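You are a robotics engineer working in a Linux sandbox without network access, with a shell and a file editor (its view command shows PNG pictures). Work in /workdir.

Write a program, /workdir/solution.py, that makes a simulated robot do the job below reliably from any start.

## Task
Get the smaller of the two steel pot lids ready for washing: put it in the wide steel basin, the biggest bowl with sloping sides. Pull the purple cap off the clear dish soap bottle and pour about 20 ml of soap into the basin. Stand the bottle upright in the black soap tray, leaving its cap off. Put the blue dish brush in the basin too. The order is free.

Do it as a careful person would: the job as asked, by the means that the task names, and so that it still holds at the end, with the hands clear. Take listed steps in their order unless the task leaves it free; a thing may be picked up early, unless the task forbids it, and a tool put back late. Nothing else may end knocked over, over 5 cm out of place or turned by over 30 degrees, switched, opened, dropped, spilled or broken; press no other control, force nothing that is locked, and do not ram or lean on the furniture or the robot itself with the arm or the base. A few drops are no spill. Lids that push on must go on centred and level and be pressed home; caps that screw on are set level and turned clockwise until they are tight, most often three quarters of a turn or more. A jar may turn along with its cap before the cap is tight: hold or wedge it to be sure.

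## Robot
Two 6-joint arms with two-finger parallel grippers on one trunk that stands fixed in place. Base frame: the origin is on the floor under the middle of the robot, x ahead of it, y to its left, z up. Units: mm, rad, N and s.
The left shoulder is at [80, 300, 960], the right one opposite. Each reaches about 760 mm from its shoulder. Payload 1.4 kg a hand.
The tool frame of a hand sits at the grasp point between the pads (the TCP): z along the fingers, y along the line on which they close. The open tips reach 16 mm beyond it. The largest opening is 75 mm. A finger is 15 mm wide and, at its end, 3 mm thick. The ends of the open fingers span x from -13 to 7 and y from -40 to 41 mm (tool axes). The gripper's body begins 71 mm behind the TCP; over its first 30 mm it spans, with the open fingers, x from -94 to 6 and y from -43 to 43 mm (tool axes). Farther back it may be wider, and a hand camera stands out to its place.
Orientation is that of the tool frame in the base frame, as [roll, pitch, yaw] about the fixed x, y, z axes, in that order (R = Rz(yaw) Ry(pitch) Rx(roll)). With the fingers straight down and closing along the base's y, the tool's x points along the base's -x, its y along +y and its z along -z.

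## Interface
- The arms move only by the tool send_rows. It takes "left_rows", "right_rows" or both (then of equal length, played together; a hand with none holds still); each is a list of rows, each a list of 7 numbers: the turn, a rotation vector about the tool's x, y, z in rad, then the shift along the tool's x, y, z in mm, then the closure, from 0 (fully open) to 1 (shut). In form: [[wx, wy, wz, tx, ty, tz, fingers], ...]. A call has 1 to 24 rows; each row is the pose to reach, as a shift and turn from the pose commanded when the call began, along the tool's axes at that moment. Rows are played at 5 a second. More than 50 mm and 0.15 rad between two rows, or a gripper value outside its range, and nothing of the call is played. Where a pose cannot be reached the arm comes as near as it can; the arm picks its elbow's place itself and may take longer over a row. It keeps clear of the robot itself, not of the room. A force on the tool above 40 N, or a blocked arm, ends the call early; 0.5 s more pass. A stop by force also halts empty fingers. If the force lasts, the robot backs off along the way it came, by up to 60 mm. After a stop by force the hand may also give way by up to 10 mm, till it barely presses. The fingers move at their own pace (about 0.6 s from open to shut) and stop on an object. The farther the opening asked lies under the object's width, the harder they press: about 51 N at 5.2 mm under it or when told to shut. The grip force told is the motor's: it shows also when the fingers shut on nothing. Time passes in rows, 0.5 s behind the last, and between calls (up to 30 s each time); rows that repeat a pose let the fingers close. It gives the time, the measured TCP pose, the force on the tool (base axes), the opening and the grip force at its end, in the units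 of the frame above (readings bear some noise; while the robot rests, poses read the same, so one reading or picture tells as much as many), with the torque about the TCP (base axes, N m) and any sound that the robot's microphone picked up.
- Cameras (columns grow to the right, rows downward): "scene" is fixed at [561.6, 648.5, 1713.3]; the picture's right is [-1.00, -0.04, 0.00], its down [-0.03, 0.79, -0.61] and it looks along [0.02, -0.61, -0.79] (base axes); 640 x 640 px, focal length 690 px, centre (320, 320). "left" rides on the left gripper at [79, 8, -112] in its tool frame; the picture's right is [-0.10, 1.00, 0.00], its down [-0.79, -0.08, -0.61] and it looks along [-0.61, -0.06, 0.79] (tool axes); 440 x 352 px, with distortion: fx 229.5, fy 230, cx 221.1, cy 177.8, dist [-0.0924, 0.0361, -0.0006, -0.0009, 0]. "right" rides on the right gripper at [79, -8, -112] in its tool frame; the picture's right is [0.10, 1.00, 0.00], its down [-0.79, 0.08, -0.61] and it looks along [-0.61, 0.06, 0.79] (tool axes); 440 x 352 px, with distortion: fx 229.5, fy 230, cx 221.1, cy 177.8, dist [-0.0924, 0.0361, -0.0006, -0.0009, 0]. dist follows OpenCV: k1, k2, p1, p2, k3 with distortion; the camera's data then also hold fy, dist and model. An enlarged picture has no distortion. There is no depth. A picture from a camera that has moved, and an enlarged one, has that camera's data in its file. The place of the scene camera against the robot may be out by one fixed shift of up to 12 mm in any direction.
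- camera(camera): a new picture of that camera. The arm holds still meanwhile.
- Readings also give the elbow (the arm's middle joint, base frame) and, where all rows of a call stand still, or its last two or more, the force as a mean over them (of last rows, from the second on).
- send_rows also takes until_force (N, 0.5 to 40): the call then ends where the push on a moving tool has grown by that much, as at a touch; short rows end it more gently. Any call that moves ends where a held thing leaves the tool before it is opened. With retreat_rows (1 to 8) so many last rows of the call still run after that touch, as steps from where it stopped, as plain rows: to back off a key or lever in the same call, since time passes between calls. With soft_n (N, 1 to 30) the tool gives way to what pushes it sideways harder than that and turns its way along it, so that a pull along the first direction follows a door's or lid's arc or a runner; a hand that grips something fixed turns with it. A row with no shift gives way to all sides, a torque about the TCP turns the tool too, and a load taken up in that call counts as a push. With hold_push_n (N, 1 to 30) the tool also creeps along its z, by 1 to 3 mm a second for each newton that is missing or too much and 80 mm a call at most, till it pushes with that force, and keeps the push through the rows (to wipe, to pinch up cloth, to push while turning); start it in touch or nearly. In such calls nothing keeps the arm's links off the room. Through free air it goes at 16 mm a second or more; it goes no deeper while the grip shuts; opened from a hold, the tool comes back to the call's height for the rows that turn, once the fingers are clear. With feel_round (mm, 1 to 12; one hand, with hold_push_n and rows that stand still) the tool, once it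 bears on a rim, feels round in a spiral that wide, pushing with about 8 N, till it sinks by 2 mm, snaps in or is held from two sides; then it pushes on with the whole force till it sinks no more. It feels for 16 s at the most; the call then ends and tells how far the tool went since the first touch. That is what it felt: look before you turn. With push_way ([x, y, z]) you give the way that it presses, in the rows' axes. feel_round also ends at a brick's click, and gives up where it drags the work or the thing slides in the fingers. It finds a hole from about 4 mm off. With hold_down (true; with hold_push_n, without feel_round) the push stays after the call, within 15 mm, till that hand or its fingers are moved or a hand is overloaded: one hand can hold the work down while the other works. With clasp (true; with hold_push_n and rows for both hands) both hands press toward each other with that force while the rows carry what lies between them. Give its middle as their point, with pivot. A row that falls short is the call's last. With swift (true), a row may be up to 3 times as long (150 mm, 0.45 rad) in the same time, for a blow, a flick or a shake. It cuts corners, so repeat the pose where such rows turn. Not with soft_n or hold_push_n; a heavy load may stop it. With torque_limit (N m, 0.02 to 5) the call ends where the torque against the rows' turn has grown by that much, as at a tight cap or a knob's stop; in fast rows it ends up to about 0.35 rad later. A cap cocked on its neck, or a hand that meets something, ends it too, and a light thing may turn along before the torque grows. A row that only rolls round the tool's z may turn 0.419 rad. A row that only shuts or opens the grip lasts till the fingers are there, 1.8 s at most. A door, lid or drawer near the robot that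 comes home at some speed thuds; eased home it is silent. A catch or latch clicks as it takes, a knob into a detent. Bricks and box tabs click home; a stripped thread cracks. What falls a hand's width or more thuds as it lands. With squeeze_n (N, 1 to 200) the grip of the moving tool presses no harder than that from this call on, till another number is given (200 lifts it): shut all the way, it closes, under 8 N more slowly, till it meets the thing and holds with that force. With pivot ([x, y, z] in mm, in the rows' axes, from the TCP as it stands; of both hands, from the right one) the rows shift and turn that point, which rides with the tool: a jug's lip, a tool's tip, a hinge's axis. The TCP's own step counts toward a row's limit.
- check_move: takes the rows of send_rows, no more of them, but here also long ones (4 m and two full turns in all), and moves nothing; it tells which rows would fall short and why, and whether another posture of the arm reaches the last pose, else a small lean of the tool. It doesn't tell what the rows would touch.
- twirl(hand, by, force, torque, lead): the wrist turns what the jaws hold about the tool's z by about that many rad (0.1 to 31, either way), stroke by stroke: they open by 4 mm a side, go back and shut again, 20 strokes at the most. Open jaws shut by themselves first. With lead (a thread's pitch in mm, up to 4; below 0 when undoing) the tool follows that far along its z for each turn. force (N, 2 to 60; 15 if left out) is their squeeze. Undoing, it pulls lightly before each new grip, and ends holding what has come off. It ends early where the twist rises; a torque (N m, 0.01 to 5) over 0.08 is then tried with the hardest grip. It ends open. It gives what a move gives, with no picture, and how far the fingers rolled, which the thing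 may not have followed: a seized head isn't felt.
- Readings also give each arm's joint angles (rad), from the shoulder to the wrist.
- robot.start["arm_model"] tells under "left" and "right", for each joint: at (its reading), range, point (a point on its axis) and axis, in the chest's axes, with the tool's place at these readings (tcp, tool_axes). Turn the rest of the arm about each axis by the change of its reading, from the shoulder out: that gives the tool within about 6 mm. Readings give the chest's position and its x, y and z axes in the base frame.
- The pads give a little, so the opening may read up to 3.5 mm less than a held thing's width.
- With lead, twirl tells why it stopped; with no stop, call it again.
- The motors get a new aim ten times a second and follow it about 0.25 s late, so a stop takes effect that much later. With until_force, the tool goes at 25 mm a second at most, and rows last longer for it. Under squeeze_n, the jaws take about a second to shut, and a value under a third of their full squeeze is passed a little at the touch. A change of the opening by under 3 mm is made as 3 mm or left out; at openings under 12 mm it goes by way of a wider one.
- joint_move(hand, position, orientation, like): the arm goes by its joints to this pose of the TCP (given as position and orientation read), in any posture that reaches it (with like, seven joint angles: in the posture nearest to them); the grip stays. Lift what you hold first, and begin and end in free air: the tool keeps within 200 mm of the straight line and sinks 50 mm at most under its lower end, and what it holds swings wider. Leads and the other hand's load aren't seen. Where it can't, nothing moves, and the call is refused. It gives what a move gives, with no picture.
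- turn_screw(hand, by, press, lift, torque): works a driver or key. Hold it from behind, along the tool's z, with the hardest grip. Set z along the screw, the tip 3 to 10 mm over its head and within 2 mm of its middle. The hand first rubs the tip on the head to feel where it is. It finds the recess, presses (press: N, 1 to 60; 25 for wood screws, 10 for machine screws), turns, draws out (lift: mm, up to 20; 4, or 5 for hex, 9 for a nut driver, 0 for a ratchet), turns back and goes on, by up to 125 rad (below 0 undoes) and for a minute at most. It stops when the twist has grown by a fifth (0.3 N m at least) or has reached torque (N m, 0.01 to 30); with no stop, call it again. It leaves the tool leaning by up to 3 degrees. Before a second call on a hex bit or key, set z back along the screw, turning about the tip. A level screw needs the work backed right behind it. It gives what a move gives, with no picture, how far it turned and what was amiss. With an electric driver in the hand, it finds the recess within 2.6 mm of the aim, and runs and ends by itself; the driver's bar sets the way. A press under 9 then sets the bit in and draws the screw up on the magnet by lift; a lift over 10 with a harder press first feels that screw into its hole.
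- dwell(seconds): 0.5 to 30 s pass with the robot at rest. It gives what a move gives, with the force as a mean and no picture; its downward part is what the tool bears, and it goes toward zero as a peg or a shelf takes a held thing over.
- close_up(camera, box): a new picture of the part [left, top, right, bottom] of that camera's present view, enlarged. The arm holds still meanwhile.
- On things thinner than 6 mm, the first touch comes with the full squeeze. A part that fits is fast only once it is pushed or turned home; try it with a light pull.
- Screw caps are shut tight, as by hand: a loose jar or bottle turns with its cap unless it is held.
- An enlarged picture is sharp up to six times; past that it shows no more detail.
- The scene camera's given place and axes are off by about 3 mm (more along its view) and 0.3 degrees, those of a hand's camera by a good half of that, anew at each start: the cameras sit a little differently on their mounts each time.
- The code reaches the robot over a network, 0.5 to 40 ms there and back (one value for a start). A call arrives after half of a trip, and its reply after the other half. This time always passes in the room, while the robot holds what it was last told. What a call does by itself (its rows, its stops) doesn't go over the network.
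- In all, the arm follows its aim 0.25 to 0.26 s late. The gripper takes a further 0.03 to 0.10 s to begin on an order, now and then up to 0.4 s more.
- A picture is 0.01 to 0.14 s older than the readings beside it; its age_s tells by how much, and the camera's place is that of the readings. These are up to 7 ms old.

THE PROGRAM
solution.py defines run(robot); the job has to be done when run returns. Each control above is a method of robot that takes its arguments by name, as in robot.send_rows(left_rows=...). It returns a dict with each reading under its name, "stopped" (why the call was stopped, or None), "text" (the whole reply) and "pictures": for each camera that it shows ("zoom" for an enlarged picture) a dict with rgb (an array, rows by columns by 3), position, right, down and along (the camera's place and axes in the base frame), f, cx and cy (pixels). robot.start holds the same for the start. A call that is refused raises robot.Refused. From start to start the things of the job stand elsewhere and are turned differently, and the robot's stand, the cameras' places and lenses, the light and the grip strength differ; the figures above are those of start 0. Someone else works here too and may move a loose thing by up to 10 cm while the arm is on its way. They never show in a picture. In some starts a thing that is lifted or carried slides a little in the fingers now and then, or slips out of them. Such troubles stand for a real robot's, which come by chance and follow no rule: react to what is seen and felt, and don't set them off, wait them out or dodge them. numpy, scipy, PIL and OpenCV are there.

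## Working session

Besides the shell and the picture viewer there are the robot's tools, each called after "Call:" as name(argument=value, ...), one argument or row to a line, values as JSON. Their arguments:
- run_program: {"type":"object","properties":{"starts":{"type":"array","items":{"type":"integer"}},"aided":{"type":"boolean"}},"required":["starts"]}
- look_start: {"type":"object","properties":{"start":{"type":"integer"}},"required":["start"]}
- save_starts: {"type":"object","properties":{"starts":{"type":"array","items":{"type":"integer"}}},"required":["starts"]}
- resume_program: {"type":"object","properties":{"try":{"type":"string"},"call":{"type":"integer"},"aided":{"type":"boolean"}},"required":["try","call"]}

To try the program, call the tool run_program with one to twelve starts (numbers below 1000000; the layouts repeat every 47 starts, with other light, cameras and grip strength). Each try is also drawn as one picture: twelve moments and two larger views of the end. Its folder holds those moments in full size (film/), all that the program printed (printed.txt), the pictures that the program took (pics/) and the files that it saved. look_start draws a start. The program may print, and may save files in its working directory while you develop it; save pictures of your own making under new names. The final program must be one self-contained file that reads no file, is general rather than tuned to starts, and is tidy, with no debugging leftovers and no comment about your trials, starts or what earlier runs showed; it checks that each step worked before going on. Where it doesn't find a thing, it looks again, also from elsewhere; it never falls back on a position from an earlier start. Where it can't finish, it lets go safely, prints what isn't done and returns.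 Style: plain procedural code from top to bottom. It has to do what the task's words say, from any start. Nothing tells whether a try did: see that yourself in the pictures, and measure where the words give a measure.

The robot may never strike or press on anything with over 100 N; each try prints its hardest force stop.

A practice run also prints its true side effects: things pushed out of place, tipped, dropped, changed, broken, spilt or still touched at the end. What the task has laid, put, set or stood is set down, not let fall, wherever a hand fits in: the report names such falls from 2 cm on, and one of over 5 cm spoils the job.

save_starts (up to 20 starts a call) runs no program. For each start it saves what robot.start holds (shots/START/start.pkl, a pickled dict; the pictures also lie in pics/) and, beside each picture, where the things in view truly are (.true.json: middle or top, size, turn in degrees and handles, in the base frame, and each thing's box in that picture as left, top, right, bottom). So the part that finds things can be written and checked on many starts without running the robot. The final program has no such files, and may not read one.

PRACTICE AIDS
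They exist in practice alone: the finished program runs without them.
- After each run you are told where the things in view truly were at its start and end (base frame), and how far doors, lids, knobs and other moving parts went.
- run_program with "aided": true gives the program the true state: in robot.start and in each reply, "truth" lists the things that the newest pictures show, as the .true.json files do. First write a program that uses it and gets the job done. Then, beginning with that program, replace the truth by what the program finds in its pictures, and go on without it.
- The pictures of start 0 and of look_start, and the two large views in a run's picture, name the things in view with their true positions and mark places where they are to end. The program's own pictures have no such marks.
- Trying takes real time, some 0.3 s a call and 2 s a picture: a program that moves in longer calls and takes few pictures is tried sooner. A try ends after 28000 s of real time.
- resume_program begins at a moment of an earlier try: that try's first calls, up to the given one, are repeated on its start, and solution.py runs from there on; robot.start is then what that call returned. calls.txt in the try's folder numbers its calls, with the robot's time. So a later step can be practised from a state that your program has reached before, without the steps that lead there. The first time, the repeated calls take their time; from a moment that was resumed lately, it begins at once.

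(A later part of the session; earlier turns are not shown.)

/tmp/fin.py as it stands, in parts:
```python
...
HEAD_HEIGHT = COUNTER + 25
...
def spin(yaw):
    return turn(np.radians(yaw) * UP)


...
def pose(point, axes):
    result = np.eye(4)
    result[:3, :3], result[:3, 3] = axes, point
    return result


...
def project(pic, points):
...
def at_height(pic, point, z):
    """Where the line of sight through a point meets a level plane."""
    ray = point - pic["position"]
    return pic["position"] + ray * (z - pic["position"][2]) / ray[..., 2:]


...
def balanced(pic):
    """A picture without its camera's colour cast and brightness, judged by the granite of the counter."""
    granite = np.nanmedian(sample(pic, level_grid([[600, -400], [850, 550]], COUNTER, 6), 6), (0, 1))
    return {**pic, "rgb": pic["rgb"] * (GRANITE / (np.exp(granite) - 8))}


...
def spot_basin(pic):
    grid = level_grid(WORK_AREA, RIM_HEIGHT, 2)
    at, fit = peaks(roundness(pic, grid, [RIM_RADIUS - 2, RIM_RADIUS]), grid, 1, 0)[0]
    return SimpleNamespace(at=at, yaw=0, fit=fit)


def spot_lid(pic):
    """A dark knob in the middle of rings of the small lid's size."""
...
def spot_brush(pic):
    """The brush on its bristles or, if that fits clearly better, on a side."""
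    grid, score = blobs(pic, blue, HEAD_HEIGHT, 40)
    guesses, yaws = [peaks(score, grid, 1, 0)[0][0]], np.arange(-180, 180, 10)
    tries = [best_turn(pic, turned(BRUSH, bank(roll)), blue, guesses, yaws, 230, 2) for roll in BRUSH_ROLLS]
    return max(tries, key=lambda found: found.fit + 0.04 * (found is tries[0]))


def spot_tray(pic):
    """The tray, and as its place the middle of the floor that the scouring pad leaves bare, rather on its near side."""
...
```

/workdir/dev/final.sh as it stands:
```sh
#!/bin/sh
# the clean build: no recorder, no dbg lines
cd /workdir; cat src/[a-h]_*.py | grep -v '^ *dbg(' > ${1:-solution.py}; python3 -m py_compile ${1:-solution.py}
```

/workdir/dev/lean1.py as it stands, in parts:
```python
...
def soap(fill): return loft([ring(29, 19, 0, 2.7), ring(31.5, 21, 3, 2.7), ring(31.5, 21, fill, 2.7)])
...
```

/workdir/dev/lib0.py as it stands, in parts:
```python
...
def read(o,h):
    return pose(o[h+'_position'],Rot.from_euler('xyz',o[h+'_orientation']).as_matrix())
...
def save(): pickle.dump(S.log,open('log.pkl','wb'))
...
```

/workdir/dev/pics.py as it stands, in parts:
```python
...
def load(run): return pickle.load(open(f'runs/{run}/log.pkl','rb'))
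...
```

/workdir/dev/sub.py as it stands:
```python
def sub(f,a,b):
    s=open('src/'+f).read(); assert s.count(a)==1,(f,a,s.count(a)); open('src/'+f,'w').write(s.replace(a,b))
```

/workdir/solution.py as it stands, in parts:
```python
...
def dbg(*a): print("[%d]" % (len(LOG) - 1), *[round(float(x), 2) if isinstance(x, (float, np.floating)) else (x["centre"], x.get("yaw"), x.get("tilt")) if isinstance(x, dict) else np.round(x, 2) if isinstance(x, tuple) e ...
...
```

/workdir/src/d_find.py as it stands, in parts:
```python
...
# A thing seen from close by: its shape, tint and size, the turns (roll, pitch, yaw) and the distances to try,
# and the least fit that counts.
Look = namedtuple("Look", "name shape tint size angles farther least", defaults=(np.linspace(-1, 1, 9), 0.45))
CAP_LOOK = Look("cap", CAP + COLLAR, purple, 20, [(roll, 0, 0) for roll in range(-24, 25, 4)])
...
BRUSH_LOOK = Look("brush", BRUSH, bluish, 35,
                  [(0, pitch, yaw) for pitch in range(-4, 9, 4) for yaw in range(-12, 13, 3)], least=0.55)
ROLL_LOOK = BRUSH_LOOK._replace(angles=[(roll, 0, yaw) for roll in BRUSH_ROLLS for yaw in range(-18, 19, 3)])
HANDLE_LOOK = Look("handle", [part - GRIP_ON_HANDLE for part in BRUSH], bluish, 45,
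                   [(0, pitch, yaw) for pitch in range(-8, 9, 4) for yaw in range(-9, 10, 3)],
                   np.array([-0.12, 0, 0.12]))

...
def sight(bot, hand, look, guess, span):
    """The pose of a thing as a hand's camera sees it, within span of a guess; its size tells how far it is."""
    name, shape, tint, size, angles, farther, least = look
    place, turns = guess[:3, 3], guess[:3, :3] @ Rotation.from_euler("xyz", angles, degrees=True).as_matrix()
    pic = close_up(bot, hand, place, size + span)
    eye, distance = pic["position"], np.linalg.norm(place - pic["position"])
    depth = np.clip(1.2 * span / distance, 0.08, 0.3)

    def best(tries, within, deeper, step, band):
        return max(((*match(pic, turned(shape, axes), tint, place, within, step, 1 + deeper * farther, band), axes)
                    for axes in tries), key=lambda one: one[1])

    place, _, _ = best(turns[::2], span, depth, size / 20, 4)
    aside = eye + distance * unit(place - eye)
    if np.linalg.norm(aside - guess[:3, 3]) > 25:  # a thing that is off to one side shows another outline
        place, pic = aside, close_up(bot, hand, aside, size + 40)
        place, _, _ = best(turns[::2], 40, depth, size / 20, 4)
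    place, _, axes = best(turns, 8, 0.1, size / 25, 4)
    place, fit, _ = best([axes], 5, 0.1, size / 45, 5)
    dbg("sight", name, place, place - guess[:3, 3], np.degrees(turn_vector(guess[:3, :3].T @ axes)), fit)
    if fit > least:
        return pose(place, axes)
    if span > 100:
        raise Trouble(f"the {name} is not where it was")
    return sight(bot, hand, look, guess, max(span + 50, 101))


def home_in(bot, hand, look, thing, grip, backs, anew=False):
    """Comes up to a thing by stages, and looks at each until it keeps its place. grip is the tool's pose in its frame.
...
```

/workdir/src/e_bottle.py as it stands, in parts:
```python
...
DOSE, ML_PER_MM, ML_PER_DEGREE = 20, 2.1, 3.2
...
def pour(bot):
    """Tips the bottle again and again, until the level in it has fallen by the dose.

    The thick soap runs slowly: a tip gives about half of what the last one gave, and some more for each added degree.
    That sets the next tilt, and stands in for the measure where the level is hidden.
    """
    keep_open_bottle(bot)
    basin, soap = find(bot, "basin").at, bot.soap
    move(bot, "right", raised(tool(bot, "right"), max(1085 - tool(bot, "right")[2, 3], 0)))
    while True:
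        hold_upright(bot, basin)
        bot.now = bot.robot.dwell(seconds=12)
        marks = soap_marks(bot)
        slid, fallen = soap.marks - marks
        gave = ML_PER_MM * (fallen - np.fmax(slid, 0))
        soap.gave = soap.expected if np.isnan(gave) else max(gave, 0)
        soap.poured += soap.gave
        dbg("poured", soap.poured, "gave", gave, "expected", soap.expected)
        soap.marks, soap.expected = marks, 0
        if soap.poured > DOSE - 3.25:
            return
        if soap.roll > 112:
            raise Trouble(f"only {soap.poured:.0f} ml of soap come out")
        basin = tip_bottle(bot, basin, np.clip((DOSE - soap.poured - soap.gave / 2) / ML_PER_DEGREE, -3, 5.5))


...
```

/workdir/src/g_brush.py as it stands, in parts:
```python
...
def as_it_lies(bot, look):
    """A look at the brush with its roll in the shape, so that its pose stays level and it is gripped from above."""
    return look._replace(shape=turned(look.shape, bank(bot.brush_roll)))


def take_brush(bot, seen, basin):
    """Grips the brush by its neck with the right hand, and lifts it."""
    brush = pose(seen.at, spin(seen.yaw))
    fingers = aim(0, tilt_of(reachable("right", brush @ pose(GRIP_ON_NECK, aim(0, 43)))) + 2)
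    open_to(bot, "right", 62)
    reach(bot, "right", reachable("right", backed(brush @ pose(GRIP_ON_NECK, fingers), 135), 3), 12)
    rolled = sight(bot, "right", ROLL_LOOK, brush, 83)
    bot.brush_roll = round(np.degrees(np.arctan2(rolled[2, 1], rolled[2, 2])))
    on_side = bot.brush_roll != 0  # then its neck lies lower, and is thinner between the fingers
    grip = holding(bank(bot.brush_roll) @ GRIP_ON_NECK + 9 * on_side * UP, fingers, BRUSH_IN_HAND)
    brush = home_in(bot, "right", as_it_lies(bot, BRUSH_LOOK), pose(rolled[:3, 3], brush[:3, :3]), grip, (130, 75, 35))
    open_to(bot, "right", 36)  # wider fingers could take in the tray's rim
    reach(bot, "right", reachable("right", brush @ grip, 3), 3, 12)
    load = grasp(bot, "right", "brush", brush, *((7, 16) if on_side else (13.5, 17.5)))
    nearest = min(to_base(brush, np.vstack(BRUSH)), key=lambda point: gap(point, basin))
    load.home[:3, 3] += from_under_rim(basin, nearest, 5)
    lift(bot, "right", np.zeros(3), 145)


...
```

```bash
cd /workdir && python3 - <<'E'
import sys;sys.path.insert(0,'dev')
from sub import sub
sub('d_find.py','''# and the least fit that counts.
Look = namedtuple("Look", "name shape tint size angles farther least", defaults=(np.linspace(-1, 1, 9), 0.45))''','''# the least fit that counts, and the least height at which it can be.
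Look = namedtuple("Look", "name shape tint size angles farther least lowest", defaults=(np.linspace(-1, 1, 9), 0.45, 0))''')
sub('d_find.py','''for yaw in range(-12, 13, 3)], least=0.55)
''','''for yaw in range(-12, 13, 3)],
                  least=0.55, lowest=HEAD_HEIGHT - 17)
SIDE_LOOK = BRUSH_LOOK._replace(angles=[(roll, pitch, yaw) for roll in (-12, 0, 12) for pitch in range(-4, 13, 4)
                                        for yaw in (-6, 0, 6)])
''')
sub('d_find.py','farther, least = look','farther, least, lowest = look')
sub('d_find.py','''        return pose(place, axes)
''','''        return pose(at_height(pic, place, lowest) if place[2] < lowest else place, axes)
''')
sub('g_brush.py','''    brush = home_in(bot, "right", as_it_lies(bot, BRUSH_LOOK), pose(rolled[:3, 3], brush[:3, :3]), grip, (130, 75, 35))
''','''    brush = home_in(bot, "right", as_it_lies(bot, SIDE_LOOK if on_side else BRUSH_LOOK), brush, grip, (130, 75, 35))
''')
sub('e_bottle.py','''        if soap.poured > DOSE - 3.25:
''','''        if soap.poured > DOSE - 3.25:
            print(f"About {soap.poured:.0f} ml of soap are in the basin.")
''')
E
sh dev/final.sh; awk 'length>120' solution.py; wc -l solution.py; grep -n "dbg\|truth" solution.py; cp solution.py /tmp/fin.py; mkdir -p src_old10 && cp src/*.py src_old10/
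cat > dev/side5.py <<'E'
# the new take_brush looks on recorded upright and on-side pictures
import sys,glob,re,pickle
import numpy as np
exec(open('/tmp/fin.py').read())
np.set_printoptions(suppress=True,precision=0,linewidth=200)
for d in (glob.glob('runs/072_*')+['runs/069_start157','runs/070_start169'])[int(sys.argv[1])::2]:
    L=pickle.load(open(d+'/log.pkl','rb'))
    l=next(l for l in open(d+'/dbg.txt') if 'find brush' in l);v=[float(x) for x in re.findall(r'-?\d+\.?\d*',l)];n=int(v[0])
    seen=spot_brush(balanced(L[n]['pictures']['scene']))
    while 'zoom' not in L[n].get('pictures',{}): n+=1
    close_up=lambda *a:L[n]['pictures']['zoom']
    r=sight(None,'right',ROLL_LOOK,pose(seen.at,spin(seen.yaw)),83)
    bot=SimpleNamespace(brush_roll=round(np.degrees(np.arctan2(r[2,1],r[2,2]))))
    print(d[5:],seen.at-v[1:4],seen.yaw-v[4],'roll',bot.brush_roll,r[:3,3],sight(None,'right',as_it_lies(bot,BRUSH_LOOK),pose(seen.at,spin(seen.yaw)),83)[:3,3],flush=True)
E
(python3 dev/side5.py 0 > /tmp/s0 & python3 dev/side5.py 1 > /tmp/s1; wait); cat /tmp/s0 /tmp/s1
```

```text
1206 solution.py
072_start178 [0. 0. 0.] -4.440892098500626e-16 roll 0 [ 615. -121.  915.] [ 622. -119.  912.]
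072_start175 [-0.  0.  0.] -4.440892098500626e-16 roll 0 [ 583. -123.  889.] [ 583. -123.  890.]
072_start180 [-0.  0.  0.] -4.440892098500626e-16 roll 0 [ 520. -118.  906.] [ 520. -118.  906.]
072_start177 [-0.  0.  0.] 0.0 roll 0 [ 575. -138.  868.] [ 568. -136.  873.]
072_start171 [ 0. -0.  0.] -4.440892098500626e-16 roll 0 [ 585. -125.  890.] [ 583. -126.  891.]
072_start173 [-0.  0.  0.] -4.440892098500626e-16 roll 0 [584. -76. 884.] [567. -77. 895.]
069_start157 [ 0. -0.  0.] -4.440892098500626e-16 roll 0 [ 594. -123.  873.] [ 571. -125.  888.]
072_start164 [-0.  0.  0.] 0.0 roll 0 [ 586. -175.  878.] [ 576. -175.  884.]
072_start181 [0. 0. 0.] 0.0 roll 0 [ 582. -176.  903.] [ 582. -176.  903.]
072_start174 [-0. -0.  0.] -4.440892098500626e-16 roll 0 [ 579. -173.  896.] [ 579. -173.  896.]
072_start172 [ 0. -0.  0.] -4.440892098500626e-16 roll 0 [ 585. -125.  883.] [ 585. -126.  884.]
072_start179 [0. 0. 0.] -8.881784197001252e-16 roll 0 [ 624. -127.  896.] [ 624. -127.  896.]
072_start176 [ 0. -0.  0.] 0.0 roll 0 [ 621. -127.  886.] [ 615. -129.  890.]
070_start169 [0. 0. 0.] -4.440892098500626e-16 roll 0 [ 580. -131.  881.] [ 574. -134.  886.]
```

Call:
run_program(
  starts=[300,301,302,303,304,305,306,307,308,309],
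  aided=false,
)

```text
start 300: the program ran to its end; ended at 414 s after 239 calls; force stops 0; side effects: none; picture: runs/075_start300/film.png
truly, at the start (base frame, mm): small steel lid middle [661.0, 435.0, 887.0], turned -167.0 degrees; steel basin middle [690.0, 110.0, 905.0], turned -180.0 degrees; dish soap bottle middle [688.0, -62.0, 942.0], turned -178.0 degrees; black soap tray top [670.0, -270.0, 863.0], turned 180.0 degrees; dish brush middle [670.0, -130.0, 880.0], turned -180.0 degrees; soap tray middle [675.0, -269.0, 877.0], turned 180.0 degrees; scouring pad middle [696.0, -279.0, 870.0]; kitchen scale tare button middle [614.0, 675.0, 879.0], slid to -0.0 (shut 0.0, open 2.0); bottle cap middle [688.0, -62.0, 1015.0], turned -178.0 degrees; kitchen scale middle [700.0, 730.0, 869.0], turned -90.0 degrees
truly, at the end (base frame, mm): small steel lid middle [685.0, 110.0, 895.0], turned 164.0 degrees; steel basin middle [690.0, 110.0, 905.0], turned 180.0 degrees; dish soap bottle middle [600.0, -266.0, 945.0], turned -151.0 degrees; black soap tray top [670.0, -270.0, 863.0], turned -180.0 degrees; dish brush middle [663.0, 150.0, 933.0], turned -14.0 degrees; bottle cap middle [619.0, 308.0, 872.0], turned -21.0 degrees; soap tray middle [675.0, -269.0, 877.0], turned -180.0 degrees; scouring pad middle [696.0, -279.0, 870.0]
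truly, parts that move: kitchen scale tare button slides from 0 (shut) to 2 (open) mm: -0 at the start, -0 to -0 on the way, -0 at the end; top drawer slides from 0 (shut) to 515 (open) mm: -0 at the start, -0 to -0 on the way, -0 at the end; second drawer slides from 0 (shut) to 515 (open) mm: 0 at the start, 0 to 0 on the way, 0 at the end; right low cupboard door turns from 0 (shut) to 108 (open) degrees: 0 at the start, 0 to 0 on the way, 0 at the end; kettle switch turns from 0 (shut) to 14 (open) degrees: 0 at the start, 0 to 0 on the way, 0 at the end
About 20 ml of soap are in the basin.

start 301: the program ran to its end; ended at 356 s after 225 calls; force stops 0; side effects: none; picture: runs/075_start301/film.png
truly, at the start (base frame, mm): small steel lid middle [611.0, 520.0, 887.0], turned -30.0 degrees; steel basin middle [640.0, 160.0, 905.0], turned -180.0 degrees; dish soap bottle middle [600.0, -20.0, 942.0], turned 180.0 degrees; black soap tray top [620.0, -220.0, 863.0], turned 180.0 degrees; dish brush middle [620.0, -80.0, 880.0], turned -180.0 degrees; soap tray middle [625.0, -219.0, 877.0], turned 180.0 degrees; scouring pad middle [646.0, -229.0, 870.0]; bottle cap middle [600.0, -20.0, 1015.0], turned 180.0 degrees; kitchen scale middle [650.0, 780.0, 869.0], turned -90.0 degrees; steel tumbler middle [810.0, -350.0, 911.0], turned 180.0 degrees
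truly, at the end (base frame, mm): small steel lid middle [639.0, 160.0, 895.0], turned -65.0 degrees; steel basin middle [643.0, 158.0, 905.0], turned -179.0 degrees; dish soap bottle middle [558.0, -249.0, 945.0], turned -149.0 degrees; black soap tray top [620.0, -220.0, 863.0], turned -180.0 degrees; dish brush middle [622.0, 183.0, 933.0], turned -15.0 degrees; soap tray middle [625.0, -219.0, 877.0], turned -180.0 degrees; scouring pad middle [646.0, -229.0, 870.0]
truly, parts that move: top drawer slides from 0 (shut) to 515 (open) mm: -0 at the start, -0 to -0 on the way, -0 at the end; second drawer slides from 0 (shut) to 515 (open) mm: 0 at the start, 0 to 0 on the way, 0 at the end; right low cupboard door turns from 0 (shut) to 108 (open) degrees: 0 at the start, 0 to 0 on the way, 0 at the end; kettle switch turns from 0 (shut) to 14 (open) degrees: 0 at the start, 0 to 0 on the way, 0 at the end
About 17 ml of soap are in the basin.

start 302: the program ran to its end; ended at 418 s after 252 calls; force stops 0; side effects: none; picture: runs/075_start302/film.png
truly, at the start (base frame, mm): small steel lid middle [777.0, 367.0, 887.0], turned 137.0 degrees; steel basin middle [690.0, 110.0, 905.0], turned -180.0 degrees; dish soap bottle middle [641.0, -64.0, 942.0], turned 12.0 degrees; black soap tray top [670.0, -270.0, 863.0], turned 180.0 degrees; dish brush middle [670.0, -130.0, 880.0], turned -180.0 degrees; soap tray middle [675.0, -269.0, 877.0], turned 180.0 degrees; scouring pad middle [696.0, -279.0, 870.0]; bottle cap middle [641.0, -64.0, 1015.0], turned 12.0 degrees; kitchen scale tare button middle [614.0, 675.0, 879.0], slid to -0.0 (shut 0.0, open 2.0)
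truly, at the end (base frame, mm): small steel lid middle [686.0, 110.0, 895.0], turned 113.0 degrees; steel basin middle [690.0, 110.0, 905.0], turned 180.0 degrees; dish soap bottle middle [610.0, -287.0, 945.0], turned 34.0 degrees; black soap tray top [670.0, -270.0, 863.0], turned -180.0 degrees; dish brush middle [664.0, 152.0, 933.0], turned -17.0 degrees; bottle cap middle [627.0, 455.0, 872.0], turned 175.0 degrees; soap tray middle [675.0, -270.0, 877.0], turned -180.0 degrees; scouring pad middle [696.0, -279.0, 870.0]
truly, parts that move: kitchen scale tare button slides from 0 (shut) to 2 (open) mm: -0 at the start, -0 to -0 on the way, -0 at the end; top drawer slides from 0 (shut) to 515 (open) mm: -0 at the start, -0 to -0 on the way, -0 at the end; second drawer slides from 0 (shut) to 515 (open) mm: 0 at the start, 0 to 0 on the way, 0 at the end; right low cupboard door turns from 0 (shut) to 108 (open) degrees: 0 at the start, 0 to 0 on the way, 0 at the end
About 18 ml of soap are in the basin.

start 303: the program ran to its end; ended at 336 s after 207 calls; force stops 0; side effects: none; picture: runs/075_start303/film.png
truly, at the start (base frame, mm): small steel lid middle [659.0, 466.0, 887.0], turned 23.0 degrees; steel basin middle [690.0, 160.0, 905.0], turned -180.0 degrees; dish soap bottle middle [600.0, -5.0, 942.0], turned -6.0 degrees; black soap tray top [670.0, -220.0, 863.0], turned 180.0 degrees; dish brush middle [670.0, -80.0, 880.0], turned -180.0 degrees; soap tray middle [675.0, -219.0, 877.0], turned 180.0 degrees; scouring pad middle [696.0, -229.0, 870.0]; kitchen scale tare button middle [614.0, 725.0, 879.0], slid to -0.0 (shut 0.0, open 2.0); bottle cap middle [600.0, -5.0, 1015.0], turned -6.0 degrees
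truly, at the end (base frame, mm): small steel lid middle [688.0, 159.0, 895.0], turned -5.0 degrees; steel basin middle [692.0, 160.0, 905.0], turned 179.0 degrees; dish soap bottle middle [618.0, -242.0, 945.0], turned 31.0 degrees; black soap tray top [670.0, -220.0, 863.0], turned -180.0 degrees; dish brush middle [669.0, 189.0, 932.0], turned -15.0 degrees; soap tray middle [675.0, -220.0, 877.0], turned -180.0 degrees; scouring pad middle [696.0, -229.0, 870.0]; bottle cap middle [634.0, 603.0, 872.0], turned -174.0 degrees
truly, parts that move: kitchen scale tare button slides from 0 (shut) to 2 (open) mm: -0 at the start, -0 to -0 on the way, -0 at the end; top drawer slides from 0 (shut) to 515 (open) mm: -0 at the start, -0 to -0 on the way, -0 at the end; kettle switch turns from 0 (shut) to 14 (open) degrees: 0 at the start, 0 to 0 on the way, 0 at the end; right low cupboard door turns from 0 (shut) to 108 (open) degrees: 0 at the start, 0 to 0 on the way, 0 at the end; second drawer slides from 0 (shut) to 515 (open) mm: 0 at the start, 0 to 0 on the way, 0 at the end
About 18 ml of soap are in the basin.

start 304: the program ran to its end; ended at 366 s after 220 calls; force stops 0; side effects: none; picture: runs/075_start304/film.png
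truly, at the start (base frame, mm): small steel lid middle [618.0, 408.0, 887.0], turned 14.0 degrees; steel basin middle [640.0, 110.0, 905.0], turned -180.0 degrees; dish soap bottle middle [657.0, -55.0, 942.0], turned -8.0 degrees; black soap tray top [620.0, -270.0, 863.0], turned 180.0 degrees; dish brush middle [620.0, -130.0, 880.0], turned -180.0 degrees; soap tray middle [625.0, -269.0, 877.0], turned 180.0 degrees; scouring pad middle [646.0, -279.0, 870.0]; kitchen scale tare button middle [564.0, 675.0, 879.0], slid to -0.0 (shut 0.0, open 2.0); kitchen scale middle [650.0, 730.0, 869.0], turned -90.0 degrees; bottle cap middle [657.0, -55.0, 1015.0], turned -8.0 degrees; steel tumbler middle [810.0, -400.0, 911.0], turned 180.0 degrees; top drawer middle [779.0, -145.0, 724.0], slid to -0.0 (shut 0.0, open 515.0)
truly, at the end (base frame, mm): small steel lid middle [637.0, 112.0, 895.0], turned -17.0 degrees; steel basin middle [641.0, 111.0, 905.0], turned 180.0 degrees; dish soap bottle middle [565.0, -263.0, 945.0], turned 32.0 degrees; black soap tray top [620.0, -270.0, 863.0], turned -180.0 degrees; dish brush middle [619.0, 139.0, 932.0], turned -17.0 degrees; soap tray middle [625.0, -269.0, 877.0], turned -180.0 degrees; scouring pad middle [646.0, -279.0, 870.0]; bottle cap middle [584.0, 529.0, 872.0], turned -178.0 degrees; kitchen scale tare button middle [564.0, 675.0, 879.0], slid to -0.0 (shut 0.0, open 2.0)
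truly, parts that move: kitchen scale tare button slides from 0 (shut) to 2 (open) mm: -0 at the start, -0 to -0 on the way, -0 at the end; top drawer slides from 0 (shut) to 515 (open) mm: -0 at the start, -0 to -0 on the way, -0 at the end; second drawer slides from 0 (shut) to 515 (open) mm: 0 at the start, 0 to 0 on the way, 0 at the end; right low cupboard door turns from 0 (shut) to 108 (open) degrees: 0 at the start, 0 to 0 on the way, 0 at the end; kettle switch turns from 0 (shut) to 14 (open) degrees: 0 at the start, 0 to 0 on the way, 0 at the end
About 21 ml of soap are in the basin.

start 305: the program ran to its end; ended at 569 s after 346 calls; force stops 0; side effects: dish soap tipped; picture: runs/075_start305/film.png
truly, at the start (base frame, mm): small steel lid middle [773.0, 299.0, 887.0], turned -168.0 degrees; steel basin middle [690.0, 60.0, 905.0], turned -180.0 degrees; dish soap bottle middle [650.0, -120.0, 942.0], turned -180.0 degrees; black soap tray top [670.0, -320.0, 863.0], turned 180.0 degrees; dish brush middle [670.0, -180.0, 880.0], turned -180.0 degrees; soap tray middle [675.0, -319.0, 877.0], turned 180.0 degrees; scouring pad middle [696.0, -329.0, 870.0]; bottle cap middle [650.0, -120.0, 1015.0], turned -180.0 degrees
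truly, at the end (base frame, mm): small steel lid middle [863.0, 259.0, 887.0], turned -169.0 degrees; steel basin middle [683.0, 31.0, 905.0], turned 176.0 degrees; dish soap bottle middle [584.0, -266.0, 909.0], turned -141.0 degrees; black soap tray top [670.0, -320.0, 863.0], turned 180.0 degrees; dish brush middle [670.0, -180.0, 880.0], turned -180.0 degrees; bottle cap middle [633.0, 408.0, 872.0], turned -12.0 degrees; soap tray middle [675.0, -319.0, 877.0], turned 180.0 degrees; scouring pad middle [696.0, -329.0, 870.0]
truly, parts that move: top drawer slides from 0 (shut) to 515 (open) mm: -0 at the start, -0 to -0 on the way, -0 at the end; second drawer slides from 0 (shut) to 515 (open) mm: 0 at the start, 0 to 0 on the way, 0 at the end; right low cupboard door turns from 0 (shut) to 108 (open) degrees: 0 at the start, 0 to 0 on the way, 0 at the end
About 21 ml of soap are in the basin.
Mishap: the bottle does not stand in its place
Mishap: a place is beyond the right arm's reach
Mishap: a place is beyond the right arm's reach
Mishap: a place is beyond the right arm's reach
Mishap: a place is beyond the right arm's reach
Mishap: a place is beyond the right arm's reach
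Mishap: stopped in row 3 (left hand): the arm was blocked (hand on something outside); the commanded pose is now the measured one
Mishap: stopped in row 7 (left hand): the arm was blocked (hand on something outside); the commanded pose is now the measured one
Mishap: the lid is beyond the left arm's reach
Mishap: the lid is beyond the left arm's reach
Mishap: the lid is beyond the left arm's reach
Mishap: the lid is beyond the left arm's reach
Not done: stand the bottle upright in the tray
Not done: put the lid in the basin
Not done: put the brush in the basin

start 306: the program ran to its end; ended at 388 s after 227 calls; force stops 0; side effects: none; picture: runs/075_start306/film.png
truly, at the start (base frame, mm): small steel lid middle [628.0, 422.0, 887.0], turned 0.0 degrees; steel basin middle [720.0, 179.0, 905.0], turned -88.0 degrees; dish soap bottle middle [639.0, -59.0, 942.0], turned -19.0 degrees; black soap tray top [670.0, -270.0, 863.0], turned 180.0 degrees; dish brush middle [670.0, -130.0, 880.0], turned -180.0 degrees; soap tray middle [675.0, -269.0, 877.0], turned 180.0 degrees; scouring pad middle [696.0, -279.0, 870.0]; kitchen scale tare button middle [614.0, 675.0, 879.0], slid to -0.0 (shut 0.0, open 2.0); bottle cap middle [639.0, -59.0, 1015.0], turned -19.0 degrees; kitchen scale middle [700.0, 730.0, 869.0], turned -90.0 degrees
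truly, at the end (base frame, mm): small steel lid middle [720.0, 179.0, 895.0], turned -24.0 degrees; steel basin middle [723.0, 178.0, 905.0], turned -88.0 degrees; dish soap bottle middle [610.0, -282.0, 945.0], turned 34.0 degrees; black soap tray top [670.0, -270.0, 863.0], turned 180.0 degrees; dish brush middle [686.0, 224.0, 936.0], turned -13.0 degrees; soap tray middle [675.0, -269.0, 877.0], turned 180.0 degrees; scouring pad middle [696.0, -279.0, 870.0]; bottle cap middle [660.0, 572.0, 872.0], turned -177.0 degrees
truly, parts that move: kitchen scale tare button slides from 0 (shut) to 2 (open) mm: -0 at the start, -0 to -0 on the way, -0 at the end; top drawer slides from 0 (shut) to 515 (open) mm: -0 at the start, -0 to -0 on the way, -0 at the end; second drawer slides from 0 (shut) to 515 (open) mm: 0 at the start, 0 to 0 on the way, 0 at the end; kettle switch turns from 0 (shut) to 14 (open) degrees: 0 at the start, 0 to 0 on the way, 0 at the end; right low cupboard door turns from 0 (shut) to 108 (open) degrees: 0 at the start, 0 to 0 on the way, 0 at the end
About 18 ml of soap are in the basin.

start 307: the program ran to its end; ended at 757 s after 482 calls; force stops 0; side effects: basin was pushed out of place; picture: runs/075_start307/film.png
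truly, at the start (base frame, mm): small steel lid middle [785.0, 341.0, 887.0], turned 4.0 degrees; steel basin middle [690.0, 110.0, 905.0], turned -180.0 degrees; dish soap bottle middle [628.0, -64.0, 942.0], turned -167.0 degrees; black soap tray top [670.0, -270.0, 863.0], turned 180.0 degrees; dish brush middle [670.0, -130.0, 880.0], turned -180.0 degrees; soap tray middle [675.0, -269.0, 877.0], turned 180.0 degrees; scouring pad middle [696.0, -279.0, 870.0]; bottle cap middle [628.0, -64.0, 1015.0], turned -167.0 degrees; kitchen scale tare button middle [614.0, 675.0, 879.0], slid to -0.0 (shut 0.0, open 2.0)
truly, at the end (base frame, mm): small steel lid middle [794.0, 139.0, 895.0], turned -16.0 degrees; steel basin middle [793.0, 143.0, 905.0], turned -108.0 degrees; dish soap bottle middle [596.0, -271.0, 945.0], turned -143.0 degrees; black soap tray top [670.0, -270.0, 863.0], turned -180.0 degrees; dish brush middle [767.0, 184.0, 934.0], turned -11.0 degrees; bottle cap middle [631.0, 430.0, 872.0], turned -15.0 degrees; soap tray middle [675.0, -270.0, 877.0], turned -180.0 degrees; scouring pad middle [696.0, -279.0, 870.0]
truly, parts that move: kitchen scale tare button slides from 0 (shut) to 2 (open) mm: -0 at the start, -0 to -0 on the way, -0 at the end; top drawer slides from 0 (shut) to 515 (open) mm: -0 at the start, -0 to -0 on the way, -0 at the end; second drawer slides from 0 (shut) to 515 (open) mm: 0 at the start, 0 to 0 on the way, 0 at the end; kettle switch turns from 0 (shut) to 14 (open) degrees: 0 at the start, 0 to 0 on the way, 0 at the end; right low cupboard door turns from 0 (shut) to 108 (open) degrees: 0 at the start, 0 to 0 on the way, 0 at the end
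Mishap: the bottle has slipped
About 19 ml of soap are in the basin.
Mishap: the lid does not come nearer
Mishap: the lid has slid down to the fingertips
Mishap: stopped in row 1 (left hand): the held thing left the tool; the commanded pose is now the measured one

start 308: the program ran to its end; ended at 336 s after 207 calls; force stops 0; side effects: none; picture: runs/075_start308/film.png
truly, at the start (base frame, mm): small steel lid middle [672.0, 404.0, 887.0], turned -97.0 degrees; steel basin middle [640.0, 110.0, 905.0], turned -180.0 degrees; dish soap bottle middle [600.0, -70.0, 942.0], turned 180.0 degrees; black soap tray top [620.0, -270.0, 863.0], turned 180.0 degrees; dish brush middle [620.0, -130.0, 880.0], turned -180.0 degrees; soap tray middle [625.0, -269.0, 877.0], turned 180.0 degrees; scouring pad middle [646.0, -279.0, 870.0]; kitchen scale tare button middle [564.0, 675.0, 879.0], slid to -0.0 (shut 0.0, open 2.0); bottle cap middle [600.0, -70.0, 1015.0], turned 180.0 degrees; kitchen scale middle [650.0, 730.0, 869.0], turned -90.0 degrees; steel tumbler middle [810.0, -400.0, 911.0], turned 180.0 degrees; top drawer middle [779.0, -145.0, 724.0], slid to -0.0 (shut 0.0, open 515.0)
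truly, at the end (base frame, mm): small steel lid middle [635.0, 113.0, 895.0], turned -125.0 degrees; steel basin middle [639.0, 112.0, 905.0], turned 178.0 degrees; dish soap bottle middle [559.0, -291.0, 945.0], turned -147.0 degrees; black soap tray top [620.0, -270.0, 863.0], turned -180.0 degrees; dish brush middle [616.0, 161.0, 936.0], turned -16.0 degrees; soap tray middle [625.0, -270.0, 877.0], turned -180.0 degrees; bottle cap middle [567.0, 514.0, 872.0], turned 3.0 degrees; scouring pad middle [646.0, -279.0, 870.0]; kitchen scale tare button middle [564.0, 675.0, 879.0], slid to -0.0 (shut 0.0, open 2.0)
truly, parts that move: kitchen scale tare button slides from 0 (shut) to 2 (open) mm: -0 at the start, -0 to -0 on the way, -0 at the end; top drawer slides from 0 (shut) to 515 (open) mm: -0 at the start, -0 to -0 on the way, -0 at the end; second drawer slides from 0 (shut) to 515 (open) mm: 0 at the start, 0 to 0 on the way, 0 at the end; right low cupboard door turns from 0 (shut) to 108 (open) degrees: 0 at the start, 0 to 0 on the way, 0 at the end; kettle switch turns from 0 (shut) to 14 (open) degrees: 0 at the start, 0 to 0 on the way, 0 at the end
About 20 ml of soap are in the basin.

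start 309: the program ran to its end; ended at 478 s after 302 calls; force stops 0; side effects: none; picture: runs/075_start309/film.png
truly, at the start (base frame, mm): small steel lid middle [712.0, 361.0, 887.0], turned 156.0 degrees; steel basin middle [740.0, 110.0, 905.0], turned -180.0 degrees; dish soap bottle middle [700.0, -70.0, 942.0], turned 180.0 degrees; black soap tray top [720.0, -270.0, 863.0], turned 180.0 degrees; dish brush middle [720.0, -130.0, 880.0], turned -180.0 degrees; soap tray middle [725.0, -269.0, 877.0], turned 180.0 degrees; scouring pad middle [746.0, -279.0, 870.0]; bottle cap middle [700.0, -70.0, 1015.0], turned 180.0 degrees
truly, at the end (base frame, mm): small steel lid middle [743.0, 113.0, 895.0], turned 135.0 degrees; steel basin middle [743.0, 109.0, 905.0], turned 179.0 degrees; dish soap bottle middle [664.0, -283.0, 945.0], turned -149.0 degrees; black soap tray top [720.0, -270.0, 863.0], turned -180.0 degrees; dish brush middle [719.0, 150.0, 934.0], turned -15.0 degrees; bottle cap middle [687.0, 483.0, 872.0], turned -11.0 degrees; soap tray middle [725.0, -269.0, 877.0], turned -180.0 degrees; scouring pad middle [746.0, -279.0, 870.0]
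truly, parts that move: top drawer slides from 0 (shut) to 515 (open) mm: -0 at the start, -0 to -0 on the way, -0 at the end; second drawer slides from 0 (shut) to 515 (open) mm: 0 at the start, 0 to 0 on the way, 0 at the end; kettle switch turns from 0 (shut) to 14 (open) degrees: 0 at the start, 0 to 0 on the way, 0 at the end; right low cupboard door turns from 0 (shut) to 108 (open) degrees: 0 at the start, 0 to 0 on the way, 0 at the end
About 21 ml of soap are in the basin.
Mishap: stopped in row 5 (left hand): the held thing left the tool; the commanded pose is now the measured one
Mishap: the lid has slid down to the fingertips
```

View /workdir/runs/075_start305/film.png

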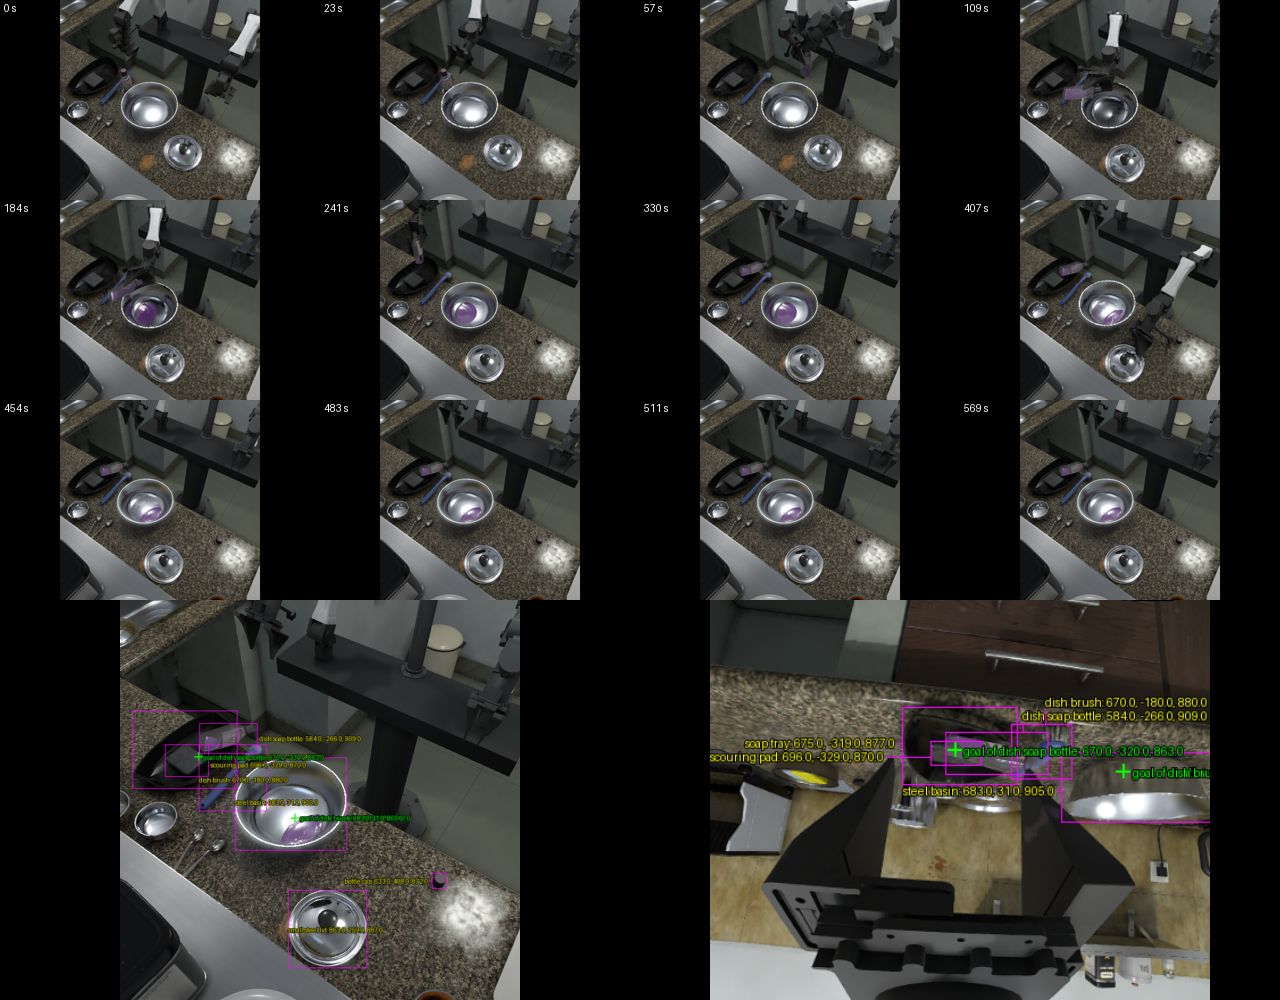

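View /workdir/runs/075_start307/film.png

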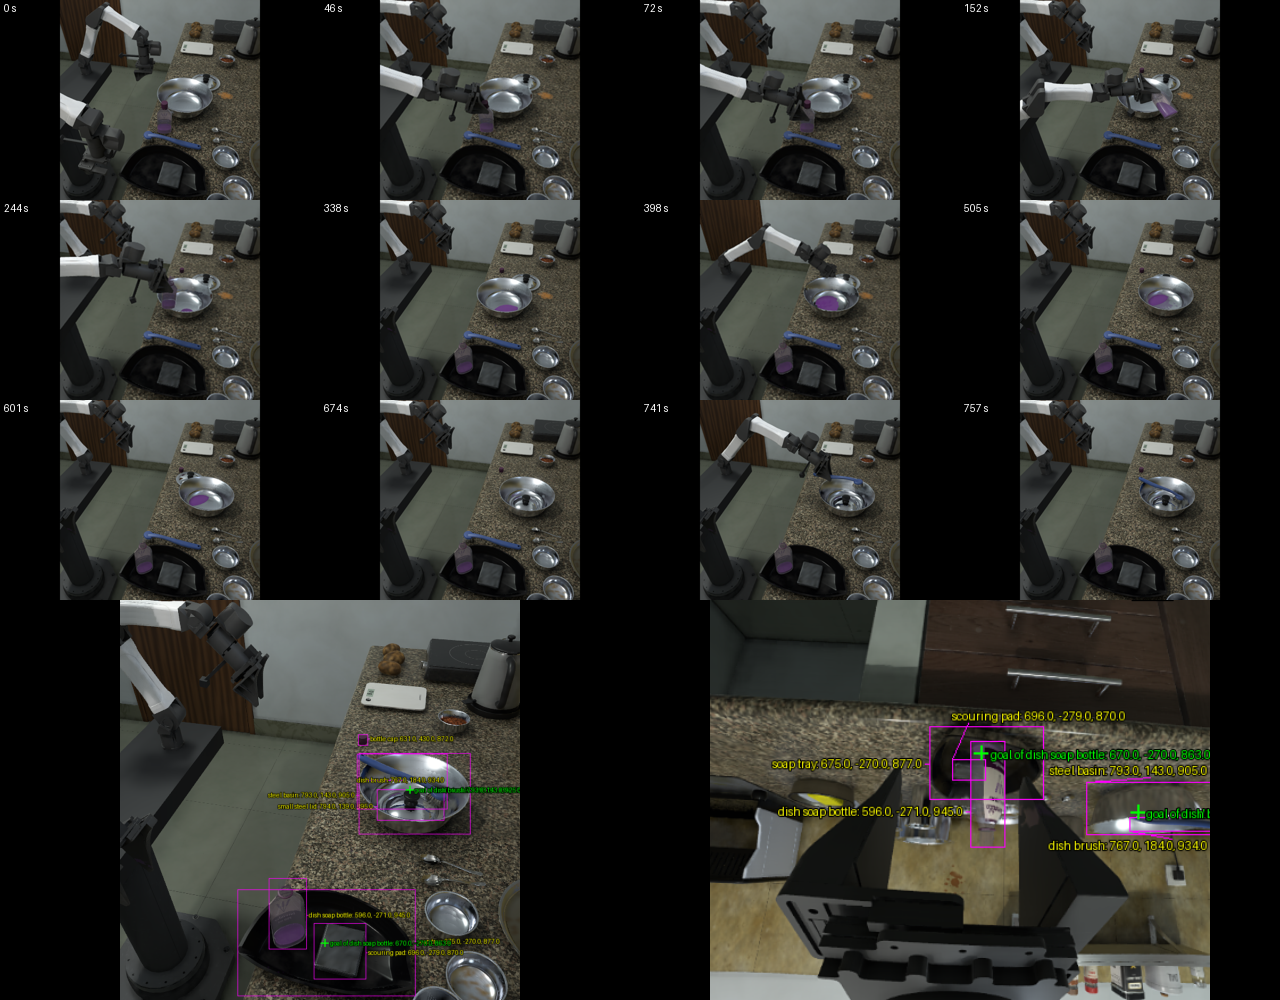

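```bash
cd /workdir; for s in 305 307; do ls runs/075_start$s/pics | grep png | sed 's/.png//;s/_scene/s/;s/_zoom/z/' | tr '\n' ' '; echo; done; head -3 runs/075_start305/calls.txt; ls runs/075_start305
```

```text
000_left 000_right 000s 011s 012s 013s 014s 017z 018z 022z 024z 029s 038z 040z 071s 078z 079z 084s 092z 093z 097s 105z 106z 110s 118z 119z 123s 131z 132z 134s 136s 148z 149z 153s 157z 158z 160z 161z 164z 165z 169s 173z 174z 176z 177z 180z 181z 185s 188z 189z 191z 192z 194z 196z 197z 200s 203z 204z 206z 207z 210z 211z 213z 214z 217s 220z 221z 223z 224z 226z 228z 229z 232z 233z 237z 238z 241z 242z 247s 249s 251z 257z 262z 265z 282s 284s 286z 290z 293z 309s 311s 313z 317z 320z 325s 327s 329z 333z 336z 342s 344s 346z 350z 353z 358s 360s 362z 366z 372z 
000_left 000_right 000s 011s 012s 013s 014s 017z 020z 021z 025z 027z 032s 048s 049s 050s 051s 054z 057z 058z 061z 063z 068s 077z 079z 110s 116z 117z 121s 129z 130z 134s 142z 143z 149s 157z 158z 162s 169z 170z 175s 182z 183z 185s 187s 198z 199z 203s 206s 208s 210z 213z 216z 220z 235s 237z 240z 243z 246z 261s 263_left 265_left 268z 269z 272z 276z 278z 295s 297_left 299_left 302z 303z 305z 309z 311z 325s 327s 329_left 331_left 334z 335z 337z 341z 343z 360s 362_left 364_left 367z 369z 371z 373z 376z 378z 382z 386z 403s 404z 406s 408z 410z 412z 414z 416z 418z 422z 428s 429z 431s 433z 436z 438z 440z 442z 446z 449z 453s 465s 466z 469s 470s 473z 475z 477z 479z 492z 494z 505s 516s 517s 
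1 1.4 s send_rows
2 3.9 s send_rows
3 5.2 s send_rows
calls.txt
film
film.png
pics
printed.txt
solution.py
```

```bash
cd /workdir && cat > /tmp/v.py <<'E'
from PIL import Image
import json,numpy as np
exec(open('/tmp/fin.py').read())
np.set_printoptions(suppress=True,precision=0)
def P(d,n):
    j=json.load(open(f'{d}{n}.json'));p={k:np.array(v) if isinstance(v,list) else v for k,v in j.items()};p['rgb']=np.array(Image.open(f'{d}{n}.png').convert('RGB'));return p
def crop(p,at,r):
    c=project(p,np.array(at,float));return Image.fromarray(p['rgb']).crop((int(c[0]-r),int(c[1]-r),int(c[0]+r),int(c[1]+r))).resize((400,400),Image.LANCZOS)
W=Image.new('RGB',(1600,1200))
d='runs/075_start305/pics/'
for i,n in enumerate(['134_scene','136_scene','153_scene']):
    p=P(d,n);W.paste(crop(p,[640,-310,930],90),(400*i,0));t=spot_tray(balanced(p));print(n,t.at,round(t.yaw),round(t.fit,2))
W.paste(Image.open(d+'148_zoom.png').resize((400,320)),(1200,0))
d='runs/075_start307/pics/'
for i,n in enumerate(['208_scene','235_scene','261_scene','295_scene','325_scene','360_scene','403_scene','431_scene']):
    p=P(d,n);W.paste(crop(p,[740,240,900],110),(400*(i%4),400+400*(i//4)));b=spot_basin(balanced(p));l=spot_lid(balanced(p));print(n,b.at,l.at,round(l.fit,2))
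W.save('view/a.png')
E
python3 /tmp/v.py; for n in 029_scene 132_zoom 136_scene 148_zoom; do cut -c1-200 runs/075_start305/pics/$n.json; echo; done; sed -n 118,138p runs/075_start305/calls.txt | tr '\n' ';'; ls runs/075_start305/film
```

```text
134_scene [ 607. -333.  863.] -2 0.61
136_scene [ 607. -335.  863.] -2 0.62
153_scene [ 714. -327.  863.] -2 0.48
208_scene [690. 100. 951.] [786. 327. 908.] 0.52
235_scene [722. 114. 951.] [785. 329. 908.] 0.43
261_scene [750. 122. 951.] [703. 155. 908.] 0.2
295_scene [768. 128. 951.] [ 727. -272.  908.] 0.28
325_scene [788. 136. 951.] [ 727. -273.  908.] 0.29
360_scene [790. 134. 951.] [688. 329. 908.] 0.39
403_scene [790. 134. 951.] [697. 334. 908.] 0.41
431_scene [790. 134. 951.] [695. 335. 908.] 0.42
{"position": [1130.9, 427.8, 1737.2], "right": [-0.5715, 0.8206, 0.0], "down": [0.6579, 0.4582, -0.5977], "along": [-0.4905, -0.3416, -0.8017], "f": 669.4, "cx": 320.0, "cy": 320.0, "age_s": 0.088}

{"position": [517.2, -122.4, 1050.1], "right": [-0.3332, 0.9374, -0.101], "down": [-0.3565, -0.0261, 0.9339], "along": [0.8728, 0.3473, 0.3429], "f": 600.8, "cx": 194.6, "cy": 489.2, "age_s": 0.118}

{"position": [1130.9, 427.8, 1737.2], "right": [-0.5715, 0.8206, 0.0], "down": [0.6579, 0.4582, -0.5977], "along": [-0.4905, -0.3416, -0.8017], "f": 669.4, "cx": 320.0, "cy": 320.0, "age_s": 0.087}

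{"position": [459.8, -453.5, 929.2], "right": [-0.5723, 0.8132, -0.1061], "down": [-0.3362, -0.1147, 0.9348], "along": [0.748, 0.5707, 0.339], "f": 671.6, "cx": 241.1, "cy": 120.4, "age_s": 0.116}

118 250.4 s send_rows;119 251.6 s send_rows;120 252.3 s send_rows;121 254.0 s send_rows;122 255.5 s send_rows;123 255.5 s close_up;124 255.6 s close_up;125 257.8 s send_rows;126 259.3 s send_rows;127 261.2 s send_rows;128 261.2 s camera;129 262.6 s send_rows;130 264.9 s send_rows;131 265.8 s send_rows;132 265.8 s close_up;133 265.9 s close_up;134 268.2 s send_rows;135 268.2 s close_up;136 268.4 s close_up;137 270.7 s send_rows;138 274.2 s dwell;00_0s.png
01_23s.png
02_57s.png
03_109s.png
04_184s.png
05_241s.png
06_330s.png
07_407s.png
08_454s.png
09_483s.png
10_511s.png
11_569s.png
```

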